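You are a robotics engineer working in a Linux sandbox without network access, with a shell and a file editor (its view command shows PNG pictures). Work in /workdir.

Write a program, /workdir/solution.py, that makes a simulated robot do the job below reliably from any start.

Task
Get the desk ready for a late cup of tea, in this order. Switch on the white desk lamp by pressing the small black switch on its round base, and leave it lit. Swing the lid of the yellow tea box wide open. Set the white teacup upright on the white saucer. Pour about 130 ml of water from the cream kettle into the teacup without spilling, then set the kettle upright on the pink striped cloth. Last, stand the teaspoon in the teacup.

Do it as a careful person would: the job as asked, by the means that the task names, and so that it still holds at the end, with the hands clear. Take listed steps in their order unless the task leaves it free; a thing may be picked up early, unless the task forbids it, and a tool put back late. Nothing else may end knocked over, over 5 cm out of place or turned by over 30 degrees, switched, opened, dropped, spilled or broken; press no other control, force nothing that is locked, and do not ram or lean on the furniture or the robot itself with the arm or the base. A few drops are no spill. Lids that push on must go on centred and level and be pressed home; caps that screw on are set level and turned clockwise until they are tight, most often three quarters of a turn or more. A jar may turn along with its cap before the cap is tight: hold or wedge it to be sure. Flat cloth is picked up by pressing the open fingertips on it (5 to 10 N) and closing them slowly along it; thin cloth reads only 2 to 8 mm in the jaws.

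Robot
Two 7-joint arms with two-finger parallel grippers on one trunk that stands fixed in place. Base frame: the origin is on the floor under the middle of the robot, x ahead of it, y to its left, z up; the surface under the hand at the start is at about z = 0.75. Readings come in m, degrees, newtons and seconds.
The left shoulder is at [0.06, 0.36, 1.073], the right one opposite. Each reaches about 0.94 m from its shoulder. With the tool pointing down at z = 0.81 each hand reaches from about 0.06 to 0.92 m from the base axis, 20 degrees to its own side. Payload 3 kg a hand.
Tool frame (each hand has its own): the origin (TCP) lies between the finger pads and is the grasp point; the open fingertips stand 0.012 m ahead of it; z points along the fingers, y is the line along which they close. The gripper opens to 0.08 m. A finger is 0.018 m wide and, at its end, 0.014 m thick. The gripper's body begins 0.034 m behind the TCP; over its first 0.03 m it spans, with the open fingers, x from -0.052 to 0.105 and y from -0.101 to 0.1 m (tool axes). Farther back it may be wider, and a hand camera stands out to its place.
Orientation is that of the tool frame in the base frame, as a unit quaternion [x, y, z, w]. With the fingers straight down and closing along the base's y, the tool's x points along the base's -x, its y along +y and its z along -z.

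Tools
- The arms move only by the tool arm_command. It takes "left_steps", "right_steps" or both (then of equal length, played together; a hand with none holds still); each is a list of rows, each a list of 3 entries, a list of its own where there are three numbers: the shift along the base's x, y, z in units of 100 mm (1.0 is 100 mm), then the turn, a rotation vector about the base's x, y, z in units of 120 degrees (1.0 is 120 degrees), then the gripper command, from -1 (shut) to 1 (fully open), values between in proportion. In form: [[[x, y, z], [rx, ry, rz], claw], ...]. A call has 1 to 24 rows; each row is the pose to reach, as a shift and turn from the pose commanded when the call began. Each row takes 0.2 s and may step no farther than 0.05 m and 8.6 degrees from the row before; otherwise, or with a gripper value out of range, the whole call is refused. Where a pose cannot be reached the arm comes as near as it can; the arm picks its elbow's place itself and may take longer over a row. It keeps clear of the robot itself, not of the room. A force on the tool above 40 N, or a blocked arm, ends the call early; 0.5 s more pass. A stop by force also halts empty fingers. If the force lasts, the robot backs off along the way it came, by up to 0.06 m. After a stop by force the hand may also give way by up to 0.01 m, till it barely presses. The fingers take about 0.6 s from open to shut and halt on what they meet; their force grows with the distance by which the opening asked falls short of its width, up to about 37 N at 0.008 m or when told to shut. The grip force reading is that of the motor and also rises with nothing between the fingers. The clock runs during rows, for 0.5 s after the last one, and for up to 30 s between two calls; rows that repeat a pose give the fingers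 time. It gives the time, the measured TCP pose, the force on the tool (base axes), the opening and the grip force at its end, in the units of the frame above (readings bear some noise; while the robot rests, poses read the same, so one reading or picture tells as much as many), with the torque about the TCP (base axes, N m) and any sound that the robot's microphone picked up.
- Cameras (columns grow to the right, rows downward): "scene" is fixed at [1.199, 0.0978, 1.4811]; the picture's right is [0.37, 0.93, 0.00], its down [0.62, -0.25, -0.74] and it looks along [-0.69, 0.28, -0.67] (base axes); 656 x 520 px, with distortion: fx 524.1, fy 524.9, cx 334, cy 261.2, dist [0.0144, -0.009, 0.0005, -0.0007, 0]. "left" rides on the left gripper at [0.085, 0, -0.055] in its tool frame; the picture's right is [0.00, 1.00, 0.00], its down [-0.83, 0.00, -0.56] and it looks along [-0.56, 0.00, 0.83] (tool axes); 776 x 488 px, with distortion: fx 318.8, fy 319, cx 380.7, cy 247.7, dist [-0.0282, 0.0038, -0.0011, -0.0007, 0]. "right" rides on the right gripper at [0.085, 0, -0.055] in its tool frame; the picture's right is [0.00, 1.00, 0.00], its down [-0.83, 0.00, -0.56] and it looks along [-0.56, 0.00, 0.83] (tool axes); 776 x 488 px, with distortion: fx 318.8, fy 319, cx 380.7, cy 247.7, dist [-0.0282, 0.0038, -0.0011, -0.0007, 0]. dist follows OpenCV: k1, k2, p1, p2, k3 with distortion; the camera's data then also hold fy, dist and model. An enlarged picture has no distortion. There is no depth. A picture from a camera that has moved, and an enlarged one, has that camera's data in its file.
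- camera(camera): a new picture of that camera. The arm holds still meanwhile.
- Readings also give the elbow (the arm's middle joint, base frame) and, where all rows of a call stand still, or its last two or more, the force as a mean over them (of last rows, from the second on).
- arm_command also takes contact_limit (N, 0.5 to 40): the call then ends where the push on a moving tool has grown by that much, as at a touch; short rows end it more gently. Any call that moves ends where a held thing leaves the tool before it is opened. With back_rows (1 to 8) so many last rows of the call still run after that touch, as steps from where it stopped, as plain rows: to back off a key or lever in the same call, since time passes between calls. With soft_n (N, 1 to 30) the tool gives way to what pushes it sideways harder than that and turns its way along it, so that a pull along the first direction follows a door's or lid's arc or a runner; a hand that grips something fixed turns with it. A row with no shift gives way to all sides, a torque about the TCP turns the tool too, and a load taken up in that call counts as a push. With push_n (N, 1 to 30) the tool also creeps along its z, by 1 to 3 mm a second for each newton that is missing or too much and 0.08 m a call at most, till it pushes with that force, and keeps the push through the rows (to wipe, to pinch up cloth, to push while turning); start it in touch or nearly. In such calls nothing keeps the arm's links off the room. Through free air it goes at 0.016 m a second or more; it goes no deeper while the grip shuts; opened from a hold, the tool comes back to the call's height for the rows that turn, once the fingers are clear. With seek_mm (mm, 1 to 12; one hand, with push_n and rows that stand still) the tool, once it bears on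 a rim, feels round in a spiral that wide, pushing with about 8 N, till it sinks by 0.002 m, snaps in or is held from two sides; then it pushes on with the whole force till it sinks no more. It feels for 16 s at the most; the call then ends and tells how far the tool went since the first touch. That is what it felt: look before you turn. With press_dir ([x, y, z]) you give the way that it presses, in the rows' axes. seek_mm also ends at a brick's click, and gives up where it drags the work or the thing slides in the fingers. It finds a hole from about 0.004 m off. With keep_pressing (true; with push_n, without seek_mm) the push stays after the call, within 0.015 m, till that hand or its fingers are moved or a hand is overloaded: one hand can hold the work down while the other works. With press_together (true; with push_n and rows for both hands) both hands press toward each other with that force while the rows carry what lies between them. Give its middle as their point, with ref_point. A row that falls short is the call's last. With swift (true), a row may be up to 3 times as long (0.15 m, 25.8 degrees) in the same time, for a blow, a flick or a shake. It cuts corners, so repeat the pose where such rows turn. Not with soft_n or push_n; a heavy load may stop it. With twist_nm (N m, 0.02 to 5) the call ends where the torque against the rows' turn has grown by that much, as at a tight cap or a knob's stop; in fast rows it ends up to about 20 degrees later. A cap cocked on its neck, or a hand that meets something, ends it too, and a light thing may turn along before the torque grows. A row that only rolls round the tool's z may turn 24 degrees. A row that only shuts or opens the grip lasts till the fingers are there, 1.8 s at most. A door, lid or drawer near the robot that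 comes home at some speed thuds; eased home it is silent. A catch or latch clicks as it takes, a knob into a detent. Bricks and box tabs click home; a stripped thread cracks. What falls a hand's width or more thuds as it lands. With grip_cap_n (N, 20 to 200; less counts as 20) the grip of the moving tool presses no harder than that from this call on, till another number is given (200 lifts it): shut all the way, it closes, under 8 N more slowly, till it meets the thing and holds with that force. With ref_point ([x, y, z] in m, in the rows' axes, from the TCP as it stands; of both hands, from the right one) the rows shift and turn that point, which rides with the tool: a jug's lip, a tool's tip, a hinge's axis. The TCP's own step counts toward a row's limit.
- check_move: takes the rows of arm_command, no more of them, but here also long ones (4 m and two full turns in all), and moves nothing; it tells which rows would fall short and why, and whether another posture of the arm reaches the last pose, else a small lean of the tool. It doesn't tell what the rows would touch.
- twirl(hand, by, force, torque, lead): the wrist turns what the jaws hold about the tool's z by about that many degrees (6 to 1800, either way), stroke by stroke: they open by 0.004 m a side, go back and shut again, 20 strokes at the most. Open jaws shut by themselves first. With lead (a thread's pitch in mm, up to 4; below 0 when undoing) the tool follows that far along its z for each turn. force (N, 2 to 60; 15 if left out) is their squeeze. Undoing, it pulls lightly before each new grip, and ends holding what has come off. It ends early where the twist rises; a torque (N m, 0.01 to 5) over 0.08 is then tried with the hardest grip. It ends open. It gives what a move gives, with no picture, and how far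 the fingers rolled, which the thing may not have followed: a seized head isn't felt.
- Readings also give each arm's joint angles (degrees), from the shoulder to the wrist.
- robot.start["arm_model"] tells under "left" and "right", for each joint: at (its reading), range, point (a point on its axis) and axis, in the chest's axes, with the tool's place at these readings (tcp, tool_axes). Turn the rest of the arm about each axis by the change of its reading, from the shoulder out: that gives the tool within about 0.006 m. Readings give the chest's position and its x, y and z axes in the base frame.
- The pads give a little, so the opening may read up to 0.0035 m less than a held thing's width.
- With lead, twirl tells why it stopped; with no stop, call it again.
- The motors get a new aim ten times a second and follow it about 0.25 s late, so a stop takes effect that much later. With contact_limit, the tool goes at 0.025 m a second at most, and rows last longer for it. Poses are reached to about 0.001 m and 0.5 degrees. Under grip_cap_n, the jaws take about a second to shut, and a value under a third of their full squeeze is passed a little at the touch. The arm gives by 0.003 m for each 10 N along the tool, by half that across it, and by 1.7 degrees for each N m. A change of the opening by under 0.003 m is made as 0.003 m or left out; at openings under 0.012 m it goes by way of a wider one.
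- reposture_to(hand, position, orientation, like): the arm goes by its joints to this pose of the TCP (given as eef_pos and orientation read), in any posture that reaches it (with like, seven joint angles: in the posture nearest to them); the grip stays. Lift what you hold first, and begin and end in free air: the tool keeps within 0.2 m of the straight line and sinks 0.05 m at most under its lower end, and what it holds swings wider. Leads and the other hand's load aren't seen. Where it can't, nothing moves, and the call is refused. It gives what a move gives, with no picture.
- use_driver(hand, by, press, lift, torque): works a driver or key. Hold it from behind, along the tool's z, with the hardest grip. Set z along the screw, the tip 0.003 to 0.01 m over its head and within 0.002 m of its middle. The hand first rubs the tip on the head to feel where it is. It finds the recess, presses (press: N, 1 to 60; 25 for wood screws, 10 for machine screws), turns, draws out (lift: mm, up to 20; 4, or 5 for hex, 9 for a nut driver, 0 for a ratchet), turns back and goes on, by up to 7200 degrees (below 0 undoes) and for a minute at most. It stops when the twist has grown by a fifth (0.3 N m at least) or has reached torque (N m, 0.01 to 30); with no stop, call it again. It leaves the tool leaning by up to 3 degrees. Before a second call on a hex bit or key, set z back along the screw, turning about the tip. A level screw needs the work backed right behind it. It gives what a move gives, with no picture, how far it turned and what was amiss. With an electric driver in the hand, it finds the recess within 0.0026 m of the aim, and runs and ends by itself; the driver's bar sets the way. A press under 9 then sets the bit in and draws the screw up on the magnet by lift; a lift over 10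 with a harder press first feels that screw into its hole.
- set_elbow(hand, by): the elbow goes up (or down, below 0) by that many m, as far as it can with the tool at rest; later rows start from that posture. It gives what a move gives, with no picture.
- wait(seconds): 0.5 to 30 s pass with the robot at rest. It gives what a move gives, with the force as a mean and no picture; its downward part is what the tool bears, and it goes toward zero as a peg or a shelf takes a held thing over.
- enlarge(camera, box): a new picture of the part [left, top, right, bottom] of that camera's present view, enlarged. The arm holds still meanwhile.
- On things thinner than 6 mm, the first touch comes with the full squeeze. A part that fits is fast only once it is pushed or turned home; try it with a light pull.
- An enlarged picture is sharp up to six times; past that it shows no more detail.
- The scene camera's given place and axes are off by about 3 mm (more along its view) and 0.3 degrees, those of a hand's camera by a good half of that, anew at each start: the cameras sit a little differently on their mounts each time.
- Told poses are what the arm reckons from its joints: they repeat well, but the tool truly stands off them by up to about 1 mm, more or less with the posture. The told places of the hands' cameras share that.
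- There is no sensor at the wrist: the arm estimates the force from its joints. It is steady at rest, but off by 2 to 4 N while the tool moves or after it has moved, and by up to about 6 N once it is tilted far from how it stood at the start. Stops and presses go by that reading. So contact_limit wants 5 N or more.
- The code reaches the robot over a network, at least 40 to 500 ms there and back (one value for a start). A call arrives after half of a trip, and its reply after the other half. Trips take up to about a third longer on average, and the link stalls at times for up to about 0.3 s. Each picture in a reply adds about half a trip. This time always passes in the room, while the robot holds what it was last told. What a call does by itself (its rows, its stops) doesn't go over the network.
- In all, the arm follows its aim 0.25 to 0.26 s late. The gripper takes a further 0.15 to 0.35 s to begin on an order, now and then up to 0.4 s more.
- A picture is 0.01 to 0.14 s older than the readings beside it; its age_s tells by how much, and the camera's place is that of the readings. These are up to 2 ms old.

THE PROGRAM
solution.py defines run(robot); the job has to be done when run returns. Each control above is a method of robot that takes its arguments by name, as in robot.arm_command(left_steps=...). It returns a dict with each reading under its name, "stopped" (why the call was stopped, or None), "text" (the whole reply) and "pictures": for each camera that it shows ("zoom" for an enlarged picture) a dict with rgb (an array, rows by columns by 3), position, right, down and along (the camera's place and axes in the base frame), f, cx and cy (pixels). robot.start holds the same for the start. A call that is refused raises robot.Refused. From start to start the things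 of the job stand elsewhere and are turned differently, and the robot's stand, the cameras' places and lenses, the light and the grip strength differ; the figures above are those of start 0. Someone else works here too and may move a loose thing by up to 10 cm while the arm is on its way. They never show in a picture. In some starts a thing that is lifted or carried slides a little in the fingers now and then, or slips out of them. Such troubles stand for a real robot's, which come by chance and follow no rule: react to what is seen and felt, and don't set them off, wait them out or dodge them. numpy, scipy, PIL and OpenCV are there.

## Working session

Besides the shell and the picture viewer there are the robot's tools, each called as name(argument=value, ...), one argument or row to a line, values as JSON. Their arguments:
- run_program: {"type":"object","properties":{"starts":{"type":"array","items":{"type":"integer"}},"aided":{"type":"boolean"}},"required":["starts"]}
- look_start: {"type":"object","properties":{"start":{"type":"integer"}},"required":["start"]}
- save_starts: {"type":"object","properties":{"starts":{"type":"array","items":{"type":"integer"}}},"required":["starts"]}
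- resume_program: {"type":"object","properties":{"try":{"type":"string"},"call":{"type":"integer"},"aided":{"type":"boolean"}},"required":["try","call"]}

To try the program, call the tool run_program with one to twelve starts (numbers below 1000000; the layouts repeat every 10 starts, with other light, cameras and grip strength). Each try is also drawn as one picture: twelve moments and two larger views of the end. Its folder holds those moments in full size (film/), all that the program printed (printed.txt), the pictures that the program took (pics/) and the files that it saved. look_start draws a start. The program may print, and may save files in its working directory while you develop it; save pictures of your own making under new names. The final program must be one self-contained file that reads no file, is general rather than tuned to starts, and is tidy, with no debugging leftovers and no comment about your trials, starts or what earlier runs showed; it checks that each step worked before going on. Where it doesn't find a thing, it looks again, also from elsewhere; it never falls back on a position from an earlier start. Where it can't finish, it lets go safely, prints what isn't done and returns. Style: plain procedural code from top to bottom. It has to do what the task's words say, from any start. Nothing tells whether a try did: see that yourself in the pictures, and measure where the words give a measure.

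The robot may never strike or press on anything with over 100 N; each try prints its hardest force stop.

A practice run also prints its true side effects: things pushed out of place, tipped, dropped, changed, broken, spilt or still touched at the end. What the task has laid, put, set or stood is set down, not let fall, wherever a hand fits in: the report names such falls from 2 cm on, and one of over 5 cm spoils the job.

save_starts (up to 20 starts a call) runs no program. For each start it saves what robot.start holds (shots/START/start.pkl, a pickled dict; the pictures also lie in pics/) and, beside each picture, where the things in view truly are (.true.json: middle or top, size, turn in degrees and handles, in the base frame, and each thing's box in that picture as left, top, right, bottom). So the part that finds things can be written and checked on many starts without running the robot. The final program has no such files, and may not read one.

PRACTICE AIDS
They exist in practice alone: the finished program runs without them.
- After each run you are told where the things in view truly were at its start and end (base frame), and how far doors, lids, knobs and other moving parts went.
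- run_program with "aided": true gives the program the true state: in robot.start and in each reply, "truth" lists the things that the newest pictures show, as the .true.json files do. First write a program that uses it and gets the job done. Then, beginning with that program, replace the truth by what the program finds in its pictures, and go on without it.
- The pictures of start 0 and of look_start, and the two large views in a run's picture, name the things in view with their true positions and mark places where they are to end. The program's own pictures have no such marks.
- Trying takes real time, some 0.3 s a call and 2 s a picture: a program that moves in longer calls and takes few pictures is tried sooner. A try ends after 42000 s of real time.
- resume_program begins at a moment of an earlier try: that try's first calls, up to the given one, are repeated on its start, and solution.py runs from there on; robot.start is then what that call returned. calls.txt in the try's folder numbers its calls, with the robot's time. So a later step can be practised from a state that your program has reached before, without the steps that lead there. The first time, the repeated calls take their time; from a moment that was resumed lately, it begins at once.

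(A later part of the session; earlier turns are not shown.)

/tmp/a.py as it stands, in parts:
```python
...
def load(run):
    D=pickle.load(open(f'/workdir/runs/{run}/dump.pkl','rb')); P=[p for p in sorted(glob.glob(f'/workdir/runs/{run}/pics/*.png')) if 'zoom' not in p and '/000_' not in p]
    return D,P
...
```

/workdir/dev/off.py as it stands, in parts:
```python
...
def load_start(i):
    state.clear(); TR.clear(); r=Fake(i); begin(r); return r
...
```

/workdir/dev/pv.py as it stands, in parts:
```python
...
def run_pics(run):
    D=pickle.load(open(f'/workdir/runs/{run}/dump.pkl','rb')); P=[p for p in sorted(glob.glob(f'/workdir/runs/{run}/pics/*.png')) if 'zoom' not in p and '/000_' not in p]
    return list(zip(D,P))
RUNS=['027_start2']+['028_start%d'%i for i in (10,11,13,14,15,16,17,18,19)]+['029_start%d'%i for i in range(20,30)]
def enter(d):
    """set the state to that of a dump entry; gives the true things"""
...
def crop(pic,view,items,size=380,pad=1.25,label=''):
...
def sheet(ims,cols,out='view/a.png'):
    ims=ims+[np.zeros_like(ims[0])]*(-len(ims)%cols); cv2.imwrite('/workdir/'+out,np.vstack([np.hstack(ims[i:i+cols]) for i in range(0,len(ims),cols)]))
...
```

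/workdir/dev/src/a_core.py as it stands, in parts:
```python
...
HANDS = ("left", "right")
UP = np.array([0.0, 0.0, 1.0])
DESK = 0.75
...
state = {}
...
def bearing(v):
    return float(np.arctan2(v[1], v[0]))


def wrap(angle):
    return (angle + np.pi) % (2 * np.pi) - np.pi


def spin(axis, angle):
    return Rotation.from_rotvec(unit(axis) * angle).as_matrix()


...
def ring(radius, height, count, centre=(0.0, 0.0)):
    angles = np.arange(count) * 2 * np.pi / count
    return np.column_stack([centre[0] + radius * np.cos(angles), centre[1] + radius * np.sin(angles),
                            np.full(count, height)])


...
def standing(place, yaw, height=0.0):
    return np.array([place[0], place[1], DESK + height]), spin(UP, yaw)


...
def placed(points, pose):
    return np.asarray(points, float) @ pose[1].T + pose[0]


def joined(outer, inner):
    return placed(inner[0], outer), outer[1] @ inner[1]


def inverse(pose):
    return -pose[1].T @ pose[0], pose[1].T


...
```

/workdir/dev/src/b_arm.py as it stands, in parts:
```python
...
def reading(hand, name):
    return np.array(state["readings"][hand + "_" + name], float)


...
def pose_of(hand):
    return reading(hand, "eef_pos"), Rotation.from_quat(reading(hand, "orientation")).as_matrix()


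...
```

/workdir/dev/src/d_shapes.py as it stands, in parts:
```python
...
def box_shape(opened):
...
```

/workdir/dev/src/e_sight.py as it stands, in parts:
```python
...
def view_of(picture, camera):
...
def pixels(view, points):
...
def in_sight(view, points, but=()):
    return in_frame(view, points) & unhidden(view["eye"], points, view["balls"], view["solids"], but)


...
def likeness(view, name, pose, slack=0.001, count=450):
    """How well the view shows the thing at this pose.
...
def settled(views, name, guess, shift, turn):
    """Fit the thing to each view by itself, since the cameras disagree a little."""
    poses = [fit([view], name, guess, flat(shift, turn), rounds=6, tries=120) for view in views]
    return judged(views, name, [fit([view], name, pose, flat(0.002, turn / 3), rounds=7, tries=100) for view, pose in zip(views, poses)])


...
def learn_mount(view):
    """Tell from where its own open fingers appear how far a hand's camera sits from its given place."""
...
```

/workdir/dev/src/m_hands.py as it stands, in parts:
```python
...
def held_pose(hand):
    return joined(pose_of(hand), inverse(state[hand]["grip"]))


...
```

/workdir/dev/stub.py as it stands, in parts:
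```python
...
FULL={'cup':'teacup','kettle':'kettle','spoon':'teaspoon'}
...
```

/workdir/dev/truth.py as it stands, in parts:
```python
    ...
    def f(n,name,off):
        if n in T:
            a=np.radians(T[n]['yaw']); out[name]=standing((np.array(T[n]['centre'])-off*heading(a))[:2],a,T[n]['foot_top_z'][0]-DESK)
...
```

View /workdir/view/a.png

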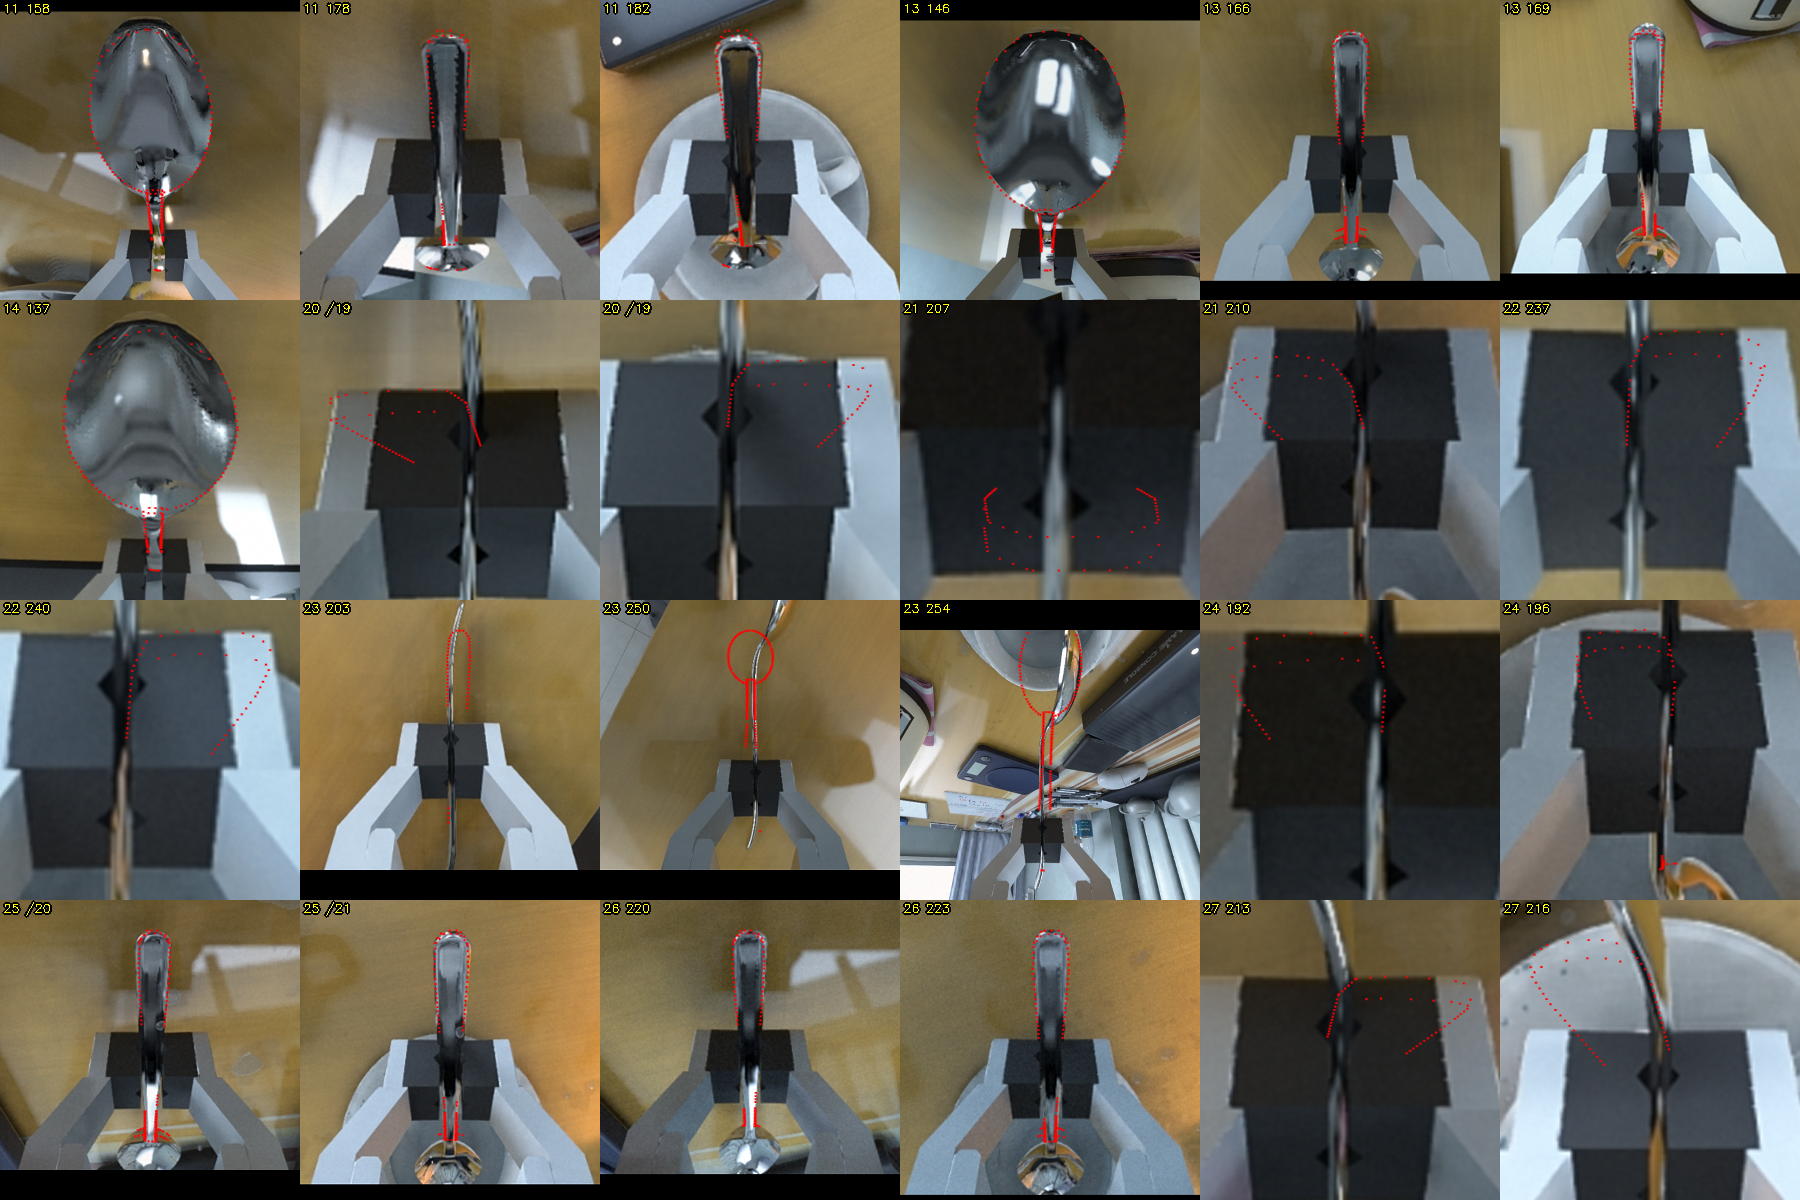

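```bash
cd /workdir; cat > dev/tload.py <<'X'
exec(open('/workdir/dev/pv.py').read())
name=sys.argv[1]; ims=[]; sel=sys.argv[2].split(',') if len(sys.argv)>2 else None
SLIPS={'cup':(0.003,0.001,0.003,0.03,0.12,0.04),'kettle':(0.003,0.001,0.003,0.05,0.05,0.03),'spoon':(0.0015,0.0005,0.0015,0.03,0.1,0.015)}
OFF={'cup':[0.013,0,0.031],'kettle':[0.031,0,0.098],'spoon':[0,0,0.007]}
for run in RUNS:
    if sel and run[-2:] not in sel: continue
    r=load_start(int(run.split('start')[1])); state['things']={}
    for h in HANDS: learn_mount(view_of(r.start['pictures'][h],h))
    for d,p in run_pics(run):
        if d['tag']!='load '+name: continue
        T=enter(d); pic=load(p); v=view_of(pic,d['cam']); hand=d['cam']; t=d['truth'][FULL[name]]; state['things'].pop(name)
        th=held_pose(hand); shape='raised spoon' if name=='spoon' else name; t0=time.time(); H=[th]
        if name=='spoon' and reading(hand,'width')<0.004:
            s=np.array([-0.024,0,0.006]); H=[joined(th,(s-R@s,R)) for R in (spin([1,0,0.18],a) for a in (np.pi/2,-np.pi/2))]
        F=[]
        for h in H:
            g=joined(inverse(h),pose_of(hand))
            F+=[fit([v],shape,fit([v],shape,h,k*np.array(SLIPS[name]),g,rounds=12),0.3*np.array(SLIPS[name]),g,rounds=8) for k in (0.5,1,2,0.5,1,2,3)]
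        L=[likeness(v,shape,f) for f in F]; k=int(np.argmax([l[2] for l in L])); f=F[k]; th=H[k//7]
        desc=lambda f:np.r_[1000*(placed(OFF[name],f)-t['centre']),np.degrees(wrap(bearing(f[1][:,0])-np.radians(t['yaw']))),np.degrees(np.arccos(f[1][2,2].clip(-1,1)))-t['tilt']].round()
        tool=pose_of(hand); ch=joined(inverse(tool),joined(f,joined(inverse(th),tool)))
        print(run[-2:],p[-13:-10],'before',desc(th),'%.2f'%likeness(v,shape,th)[0],'after',desc(f),L[k].round(2),'slip',np.r_[1000*ch[0],np.degrees(Rotation.from_matrix(ch[1]).as_rotvec())].round())
        ims.append(crop(pic,v,[(shape,f)],300,label=run[-2:]+' '+p[-13:-10]))
sheet(ims[:24],6)
X
python3 dev/tload.py cup 28; python3 dev/tload.py kettle 22,25,26,20;  python3 dev/tload.py spoon 20,21,22,23,24,25,26,27,29
```

```text
28 059 before [1. 1. 0. 0. 0.] 0.17 after [ 0.  2.  2. -0.  3.] [0.32 0.77 0.07] slip [ 0.  0. -3.  2. -2.  0.]
28 064 before [ 15.   1.  14.  10. -23.] 0.09 after [ 1.  1. -0.  1. -1.] [0.95 0.71 0.13] slip [  1.  -1.  13.  -1. -23.   6.]
28 066 before [ 15.   1.  14.  10. -23.] 0.09 after [1. 1. 1. 0. 1.] [0.93 0.71 0.13] slip [  2.  -1.  12.  -0. -25.   6.]
28 070 before [ 15.   2.  14.   9. -23.] 0.02 after [ 1.  2. -0.  0.  0.] [0.95 0.73 0.12] slip [  1.  -1.  13.  -1. -24.   5.]
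28 072 before [ 15.   2.  14.   9. -23.] 0.00 after [ 1.  2. -0.  0. -0.] [0.93 0.72 0.12] slip [  1.  -1.  13.  -1. -24.   5.]
28 076 before [ 15.   1.  14.   9. -22.] 0.03 after [ 1.  1.  0. -1.  1.] [0.95 0.72 0.13] slip [  2.  -1.  12.  -1. -24.   6.]
20 /09 before [-2. -8.  1. -3.  2.] 0.05 after [ 1. -2.  0.  0.  2.] [0.96 0.42 0.04] slip [-4.  1. -2.  2.  1. -1.]
20 /10 before [ 1.  8.  4. -1. -1.] 0.03 after [-2. -1.  1.  0. -0.] [1.09 0.43 0.05] slip [-7.  2. -0.  1. -3. -0.]
20 /15 before [-1.  4.  3. -4.  0.] -0.14 after [-2. -1.  1. -0.  0.] [1.16 0.44 0.06] slip [-5.  1.  2.  2.  1. -1.]
20 /16 before [-0.  4.  4. -4.  1.] -0.07 after [-2. -2.  1. -0.  0.] [1.1  0.45 0.06] slip [-7.  1.  2.  3.  1. -0.]
22 093 before [-2. -2. -1.  3. -0.] 0.20 after [-2. -1. -1. -1.  0.] [0.94 0.4  0.04] slip [ 1. -1.  2. -2.  1.  1.]
22 098 before [-1.  5. -2.  4. -1.] -0.07 after [ 0.  3. -1.  0. -0.] [1.16 0.4  0.05] slip [ 0. -1.  1. -2.  1.  1.]
22 206 before [-5.  4. -3. 11.  2.] 0.01 after [ 3.  2. -0. -2. -1.] [0.87 0.44 0.05] slip [-1. -2.  1. -9.  8.  0.]
22 209 before [-5.  4. -3. 11.  2.] 0.02 after [ 1.  2. -1. -0. -0.] [0.92 0.46 0.05] slip [-1. -2.  0. -7.  9.  1.]
25 /11 before [-0. -2. -0.  2. -0.] 0.43 after [-1.  1.  1.  0.  0.] [1.11 0.43 0.05] slip [ 2. -1. -2. -1.  1.  1.]
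25 /11 before [ 0.  2. -1.  2. -0.] 0.11 after [3. 2. 1. 0. 1.] [0.97 0.42 0.05] slip [ 4.  0. -0. -1.  1.  1.]
25 /17 before [-7.  4. -2. 13.  3.] -0.01 after [ 3.  2.  1. -1.  1.] [1.09 0.42 0.05] slip [ 3.  0.  1. -9. 12.  2.]
25 /17 before [ 0.  8. -2. 14.  3.] -0.00 after [2. 0. 1. 0. 1.] [0.91 0.42 0.04] slip [ 1. -1.  2. -9. 11.  2.]
26 098 before [-1. -2. -1.  3. -0.] 0.06 after [-2. -1. -1.  0.  0.] [0.95 0.41 0.04] slip [ 1. -0.  1. -2.  1.  1.]
26 103 before [-1.  2. -2.  3. -0.] 0.22 after [ 1.  2. -1.  0.  0.] [1.15 0.41 0.05] slip [ 2.  0.  1. -2.  1.  1.]
26 189 before [-4.  1. -2.  9.  2.] -0.11 after [ 3.  1. -0. -2.  0.] [0.74 0.44 0.04] slip [ 1. -1.  2. -7.  7.  1.]
26 192 before [-5.  1. -2.  9.  2.] -0.04 after [ 1.  1. -1. -1. -0.] [0.88 0.44 0.04] slip [ 1. -0.  1. -6.  8.  1.]
20 /19 before [  4.  -7.  -1. -19.  -4.] 0.00 after [ -2. -10. -16. -17.   0.] [1.27 0.24 0.05] slip [-3. -1.  1. -2. 43. -3.]
20 /19 before [-2. -2. -0. -0. -1.] 0.22 after [-1. -0. -5.  4. -1.] [0.77 0.24 0.04] slip [-6.  1. -3.  0. 11.  0.]
21 207 before [-1.  2. -1.  0. -4.] 0.10 after [ -2.   3. -19.   0.  -1.] [0.56 0.23 0.03] slip [-3.  1.  7.  2. 28.  0.]
21 210 before [-1.  2.  0. -1. -2.] 0.15 after [-2.  3. -1.  2. -1.] [0.43 0.26 0.03] slip [-1.  1. -1.  1.  8. -0.]
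22 237 before [-1. -0. -3.  0. -3.] 0.12 after [ -1.   0. -12.   0.  -2.] [0.76 0.22 0.03] slip [-3.  1.  1.  3. 21.  0.]
22 240 before [-2. -1.  0. -0. -1.] 0.25 after [ -7. -11.  -2.  16.   0.] [0.66 0.26 0.04] slip [ 0.  1.  2.  3. 23. -1.]
23 203 before [ 0. -0. -0. -0.  2.] 0.00 after [-0.  2.  7.  0.  1.] [1.42 0.22 0.11] slip [ -2.  -1.  -1.   3. -24.   1.]
23 250 before [ 1. -1. -6. -0.  2.] 0.68 after [-1.  4. -5.  0.  4.] [1.33 0.73 0.18] slip [ 5.  0.  2. -2.  0. -1.]
23 254 before [ 3. -5. -2. -1.  2.] 1.62 after [  6. -10.  -8.  -3.   3.] [1.69 0.79 0.28] slip [  3.   1.   4.   0. -11.  -1.]
24 192 before [-4.  1.  0.  0. -4.] 0.02 after [ 3. -3.  3. -1. -4.] [0.46 0.32 0.03] slip [-8.  1. -4.  1.  3.  2.]
24 196 before [ -6.  -4.   3. -31.  -3.] 0.00 after [ -19.    7.    4. -124.   -3.] [0.29 0.27 0.02] slip [-2. -0. -0. -6. 44. -2.]
25 /20 before [ 0. -1. -0.  1.  0.] 0.44 after [1. 0. 0. 1. 3.] [1.22 0.54 0.14] slip [-1.  0. -1. -2.  1. -0.]
25 /21 before [ 1. -1. -0.  1. -0.] 0.48 after [ 1.  0. -1.  1. -1.] [1.15 0.55 0.13] slip [-1.  1. -0. -1. -1.  0.]
26 220 before [-0. -1. -0. -0. -1.] 0.63 after [ 1. -1. -1.  0.  0.] [1.03 0.42 0.09] slip [-1.  0.  0. -0.  1. -0.]
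26 223 before [ 1. -0. -0.  0. -0.] 0.69 after [-2.  1. -0.  0.  5.] [1.14 0.53 0.12] slip [ 1.  0.  0. -3.  5.  0.]
27 213 before [ 1. -1. -1.  0. -6.] 0.00 after [ 1. -1. -4.  0. -5.] [0.27 0.22 0.01] slip [-1. -0. -1.  1. 10. -0.]
27 216 before [ 0.  1.  1. -2. -3.] 0.20 after [ 21. -12.  -6.  48.  -2.] [0.52 0.47 0.06] slip [-0. -1.  8. -2. 39.  3.]
29 237 before [ -2.  -7.   0. -20.  -4.] 0.09 after [  1.  -5.   9. -20.  -6.] [0.72 0.22 0.08] slip [ -1.   1.   1.   4. -34.  -1.]
29 /25 before [ -1.   1.  -3.   2. -13.] -0.24 after [  1.   3.  -2.   3. -11.] [1.04 0.5  0.11] slip [-3.  1. -1. -2.  1. -1.]
29 /26 before [-1. -1. -2.  5. -2.] 0.54 after [-3. -6. -7.  9.  9.] [0.92 0.48 0.11] slip [-4.  0.  3. -4. 11. -1.]
```

```bash
cd /workdir
cat > dev/t2.py <<'X'
exec(open('/workdir/dev/pv.py').read())
def glow(view,lamp):
    pts=placed(np.vstack([ring(r,0,int(400*r),(0.3,0)) for r in (0.04,0.08,0.12,0.16)]),lamp)
    q=np.clip(pixels(view,pts).round().astype(int),0,view['size']-1); t=view['tones'][q[:,1],q[:,0]]
    t[~in_sight(view,pts)]=np.nan; return t
for run in RUNS:
    r=load_start(int(run.split('start')[1])); L=[x for x in run_pics(run) if x[0]['tag']=='home']; G=[]
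    for d,p in L[:6]+L[-3:]:
        T=enter(d); G.append(glow(view_of(load(p),d['cam']),T['lamp']))
    print(run[-2:],*['%s %2d'%(np.nanmedian(G[k+3]-G[k],axis=0).round(2),np.isfinite((G[k+3]-G[k])[:,0]).sum()) for k in range(3)],'| end',np.nanmedian(np.vstack(G[6:9])-np.vstack(G[:3]),axis=0).round(2))
X
python3 -W ignore dev/t2.py
```

```text
t2 [ 0.21  0.15 -0.1 ] 160 [ 0.16  0.17 -0.12] 160 [ 0.26  0.21 -0.16] 76 | end [ 0.25  0.17 -0.13]
10 [ 0.18  0.15 -0.09] 160 [ 0.26  0.19 -0.13] 160 [ 0.2   0.22 -0.17] 96 | end [ 0.24  0.18 -0.13]
11 [ 0.18  0.16 -0.1 ] 160 [ 0.1   0.16 -0.12] 160 [ 0.26  0.22 -0.15] 80 | end [ 0.17  0.17 -0.12]
13 [ 0.15  0.12 -0.09] 131 [ 0.15  0.15 -0.15] 160 [ 0.31  0.21 -0.15] 153 | end [ 0.15  0.18 -0.14]
14 [ 0.19  0.15 -0.09] 152 [ 0.19  0.15 -0.12] 160 [ 0.27  0.21 -0.15] 59 | end [ 0.23  0.17 -0.14]
15 [ 0.21  0.17 -0.11] 116 [ 0.2   0.18 -0.12] 154 [ 0.24  0.23 -0.16] 138 | end [ 0.25  0.2  -0.14]
16 [ 0.23  0.18 -0.13] 160 [ 0.12  0.17 -0.12] 160 [ 0.39  0.21 -0.15] 74 | end [ 0.24  0.19 -0.14]
17 [ 0.21  0.16 -0.11] 160 [ 0.18  0.15 -0.14] 160 [ 0.32  0.21 -0.15] 63 | end [ 0.25  0.18 -0.12]
18 [ 0.2   0.16 -0.1 ] 160 [ 0.06  0.19 -0.14] 160 [ 0.28  0.22 -0.16] 151 | end [ 0.24  0.19 -0.14]
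19 [ 0.24  0.21 -0.14] 160 [ 0.13  0.17 -0.12] 160 [ 0.4   0.21 -0.16] 63 | end [ 0.23  0.21 -0.15]
20 [ 0.28  0.21 -0.15] 157 [ 0.24  0.13 -0.12] 160 [ 0.21  0.23 -0.16] 96 | end [ 0.27  0.21 -0.15]
21 [ 0.2   0.16 -0.1 ] 160 [ 0.23  0.18 -0.13] 160 [ 0.17  0.22 -0.16] 83 | end [ 0.2   0.18 -0.13]
22 [ 0.26  0.21 -0.15] 158 [ 0.27  0.18 -0.15] 160 [ 0.42  0.22 -0.15] 75 | end [ 0.27  0.2  -0.15]
23 [ 0.25  0.2  -0.14] 160 [ 0.19  0.17 -0.12] 160 [ 0.28  0.22 -0.16] 153 | end [ 0.2   0.2  -0.14]
24 [ 0.19  0.16 -0.1 ] 160 [ 0.19  0.17 -0.13] 160 [ 0.28  0.21 -0.15] 56 | end [ 0.19  0.18 -0.13]
25 [ 0.28  0.21 -0.15] 155 [ 0.18  0.18 -0.13] 154 [ 0.22  0.22 -0.16] 139 | end [ 0.27  0.21 -0.15]
26 [ 0.23  0.2  -0.14] 159 [ 0.11  0.17 -0.12] 160 [ 0.3   0.21 -0.16] 75 | end [ 0.22  0.2  -0.14]
27 [ 0.25  0.2  -0.15] 158 [ 0.25  0.15 -0.11] 160 [ 0.25  0.21 -0.15] 65 | end [ 0.25  0.2  -0.15]
28 [ 0.26  0.2  -0.15] 159 [ 0.16  0.18 -0.13] 160 [ 0.28  0.22 -0.16] 151 | end [ 0.26  0.21 -0.15]
29 [ 0.23  0.18 -0.12] 160 [ 0.22  0.16 -0.12] 160 [ 0.46  0.21 -0.15] 65 | end [ 0.23  0.19 -0.14]
```

```bash
cd /workdir; cat > dev/t2.py <<'X'
exec(open('/workdir/dev/pv.py').read())
def lid_scan(views):
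    out=[]
    for angle in np.radians(np.arange(0,125,12)):
        SHAPES['box']=box_shape(angle); s=settled(views,'box',state['things']['box'],0.004,0.03); out.append((s['evidence'],s['match']))
    return np.array(out)
for run in RUNS[::2]+['028_start16']:
    r=load_start(int(run.split('start')[1])); A=run_pics(run); state['things']={}
    for h in HANDS: learn_mount(view_of(r.start['pictures'][h],h))
    for i,(d,p) in enumerate(A):
        if d['tag']!='lid angle': continue
        for L in ([A[i]],A[i+1:i+4]):
            V=[]
            for d,p in L: T=enter(d); V.append(view_of(load(p),d['cam']))
            t0=time.time(); o=lid_scan(V); print(run[-2:],len(V),d['truth']['tea box lid']['now'],'->',12*o[:,0].argmax(),'m %.2f'%o[o[:,0].argmax(),1],(100*o[:,0]).round().astype(int),'%.1fs'%(time.time()-t0))
X
python3 -W ignore dev/t2.py
```

```text
t2 1 108.8 -> 108 m 2.32 [-3 -7 -8 -8 -9 -6 -2  0  3 11  3] 0.4s
t2 3 108.8 -> 108 m 0.54 [-1 -6 -7 -6 -2 -2  1  2  5 10  9] 1.2s
11 1 110.9 -> 108 m 0.87 [ -6  -6  -8  -8 -10  -8  -5  -3   4   7   5] 0.3s
11 3 110.9 -> 108 m 0.54 [-1 -4 -5 -3 -1  0 -1  2  3 10  6] 1.1s
14 1 113.4 -> 108 m 0.70 [ -8  -8  -9  -8 -10  -8  -6  -3   3   6   5] 0.3s
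14 3 113.4 -> 108 m 1.41 [-3 -5 -3 -1  4  6  6  7  8 11 10] 1.0s
16 1 16.4 -> 12 m 1.09 [10 15 15  8  6  2  2  0 -2 -4 -5] 0.3s
16 3 16.4 -> 12 m 0.96 [ 5 12  9  5  2  0  0  0 -2  3  0] 1.0s
18 1 108.2 -> 108 m 1.47 [ -5  -7  -8 -10  -9  -7  -6  -3   2   7   3] 0.3s
18 3 108.2 -> 108 m 0.63 [ -4  -8 -10  -7  -5  -4  -4  -2   1   6   5] 0.9s
20 1 105.3 -> 120 m 0.68 [ -4  -8  -8 -11 -10  -6  -3  -4   4   4   4] 0.4s
20 3 105.3 -> 108 m 1.49 [ -6 -10  -5  -3   0   1   8   8  12  16   9] 1.0s
22 1 107.4 -> 108 m 1.62 [ -4  -7  -9 -10 -11  -8  -7  -3   2   8   2] 0.4s
22 3 107.4 -> 108 m 0.47 [-3 -8 -7 -4  1  1  3  4  6 13  6] 1.1s
24 1 112.4 -> 108 m 0.95 [ -4  -5  -6  -8 -10  -9  -3   2   4   7   7] 0.3s
24 3 112.4 -> 108 m 0.56 [-3 -6 -6 -5 -2 -2  0 -1  1  7  6] 1.1s
26 1 108.9 -> 108 m 1.27 [ -8 -11 -10  -9 -10  -8  -6  -5   2   7   4] 0.3s
26 3 108.9 -> 108 m 0.47 [-2 -6 -6 -3  1  1  3  5  6 14  7] 1.2s
28 1 106.3 -> 108 m 1.33 [-5 -8 -9 -9 -9 -7 -6 -2  2  6  3] 0.4s
28 3 106.3 -> 108 m 1.24 [-4 -7 -5 -2  0  0  1  2  2 11  2] 1.1s
16 1 16.4 -> 12 m 1.09 [10 15 15  8  6  2  2  0 -2 -4 -5] 0.3s
16 3 16.4 -> 12 m 0.96 [ 5 12  9  5  2  0  0  0 -2  3  0] 1.0s
```

```bash
cd /workdir; cat > dev/t2.py <<'X'
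exec(open('/workdir/dev/pv.py').read())
ims=[]
for run in RUNS:
    r=load_start(int(run.split('start')[1])); A=run_pics(run); state['things']={}
    for h in HANDS: learn_mount(view_of(r.start['pictures'][h],h))
    for i,(d,p) in enumerate(A):
        if d['tag']!='spoon stands': continue
        T=enter(d); t=d['truth']['teaspoon']; y=np.radians(t['yaw']); pic=load(p); v=view_of(pic,d['cam']); cup=T['cup'][0]; state['things'].pop('spoon')
        rel=(np.array(t['centre'])-cup)@spin(UP,y)
        def rest(yaw): return standing(cup,yaw,cup[2]-DESK)
        def scan(v,yaws):
            F=[]
            for yaw in yaws:
                g=joined(rest(yaw),(np.array([-0.036,0,0.05]),spin([0,1,0],np.radians(44))))
                F.append(fit([v],'raised spoon',g,np.array([0.003,0.003,0.003,0.15,0.04,0.06]),rounds=8))
            L=np.array([likeness(v,'raised spoon',f) for f in F]); return F,L
        F,L=scan(v,y+np.radians(np.arange(0,360,15)+5)); k=L[:,2].argmax()
        print(run[-2:],(1000*rel).round(),t['tilt'],'yaw-hand %.0f'%np.degrees(wrap(y-bearing(d['arms'][d['cam']]['pose'][1][:,2]))),'best',k,L[k].round(2),'others',L[3:-3][L[3:-3,2].argmax()].round(2))
        ims.append(crop(pic,v,[('raised spoon',F[k])],300,pad=2,label=run[-2:]))
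sheet(ims,6)
X
python3 -W ignore dev/t2.py
```

```text
t2 [-31.   1.  55.] 44 yaw-hand -179 best 0 [0.99 0.38 0.09] others [0.01 0.35 0.03]
10 [-34.   1.  56.] 45 yaw-hand -178 best 23 [1.24 0.39 0.12] others [-0.01  0.05  0.  ]
11 [-34.  -0.  56.] 45 yaw-hand 179 best 23 [0.95 0.38 0.08] others [0.   0.09 0.01]
13 [-31.  -1.  54.] 44 yaw-hand -177 best 23 [1.15 0.41 0.12] others [-0.01  0.05  0.01]
15 [-34.   0.  56.] 45 yaw-hand 179 best 0 [1.18 0.42 0.13] others [0.04 0.06 0.  ]
16 [-35.   0.  56.] 45 yaw-hand 179 best 23 [1.07 0.39 0.11] others [-0.01  0.03  0.  ]
18 [-33.   0.  55.] 44 yaw-hand 179 best 0 [0.8  0.38 0.08] others [-0.    0.1   0.01]
20 [-33.  10.  56.] 46 yaw-hand -174 best 23 [1.41 0.36 0.13] others [0.19 0.04 0.01]
21 [-33.   8.  56.] 47 yaw-hand -173 best 23 [1.07 0.41 0.11] others [0. 0. 0.]
22 [-31.   4.  55.] 44 yaw-hand -173 best 0 [1.14 0.41 0.12] others [0.02 0.04 0.01]
23 [-31.  -4.  55.] 43 yaw-hand 175 best 23 [1.3  0.37 0.12] others [0.05 0.28 0.03]
24 [-32.   7.  56.] 45 yaw-hand -177 best 0 [1.45 0.39 0.13] others [0.04 0.1  0.01]
25 [-34.   1.  55.] 44 yaw-hand 177 best 0 [1.31 0.4  0.13] others [0.08 0.1  0.01]
26 [-31.   1.  55.] 43 yaw-hand 177 best 0 [1.12 0.38 0.11] others [0. 0. 0.]
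27 [-34.   9.  56.] 45 yaw-hand -171 best 0 [1.27 0.38 0.11] others [-0.02  0.1   0.  ]
29 [-33.  -3.  55.] 43 yaw-hand 178 best 0 [1.34 0.34 0.11] others [0.   0.08 0.01]
```

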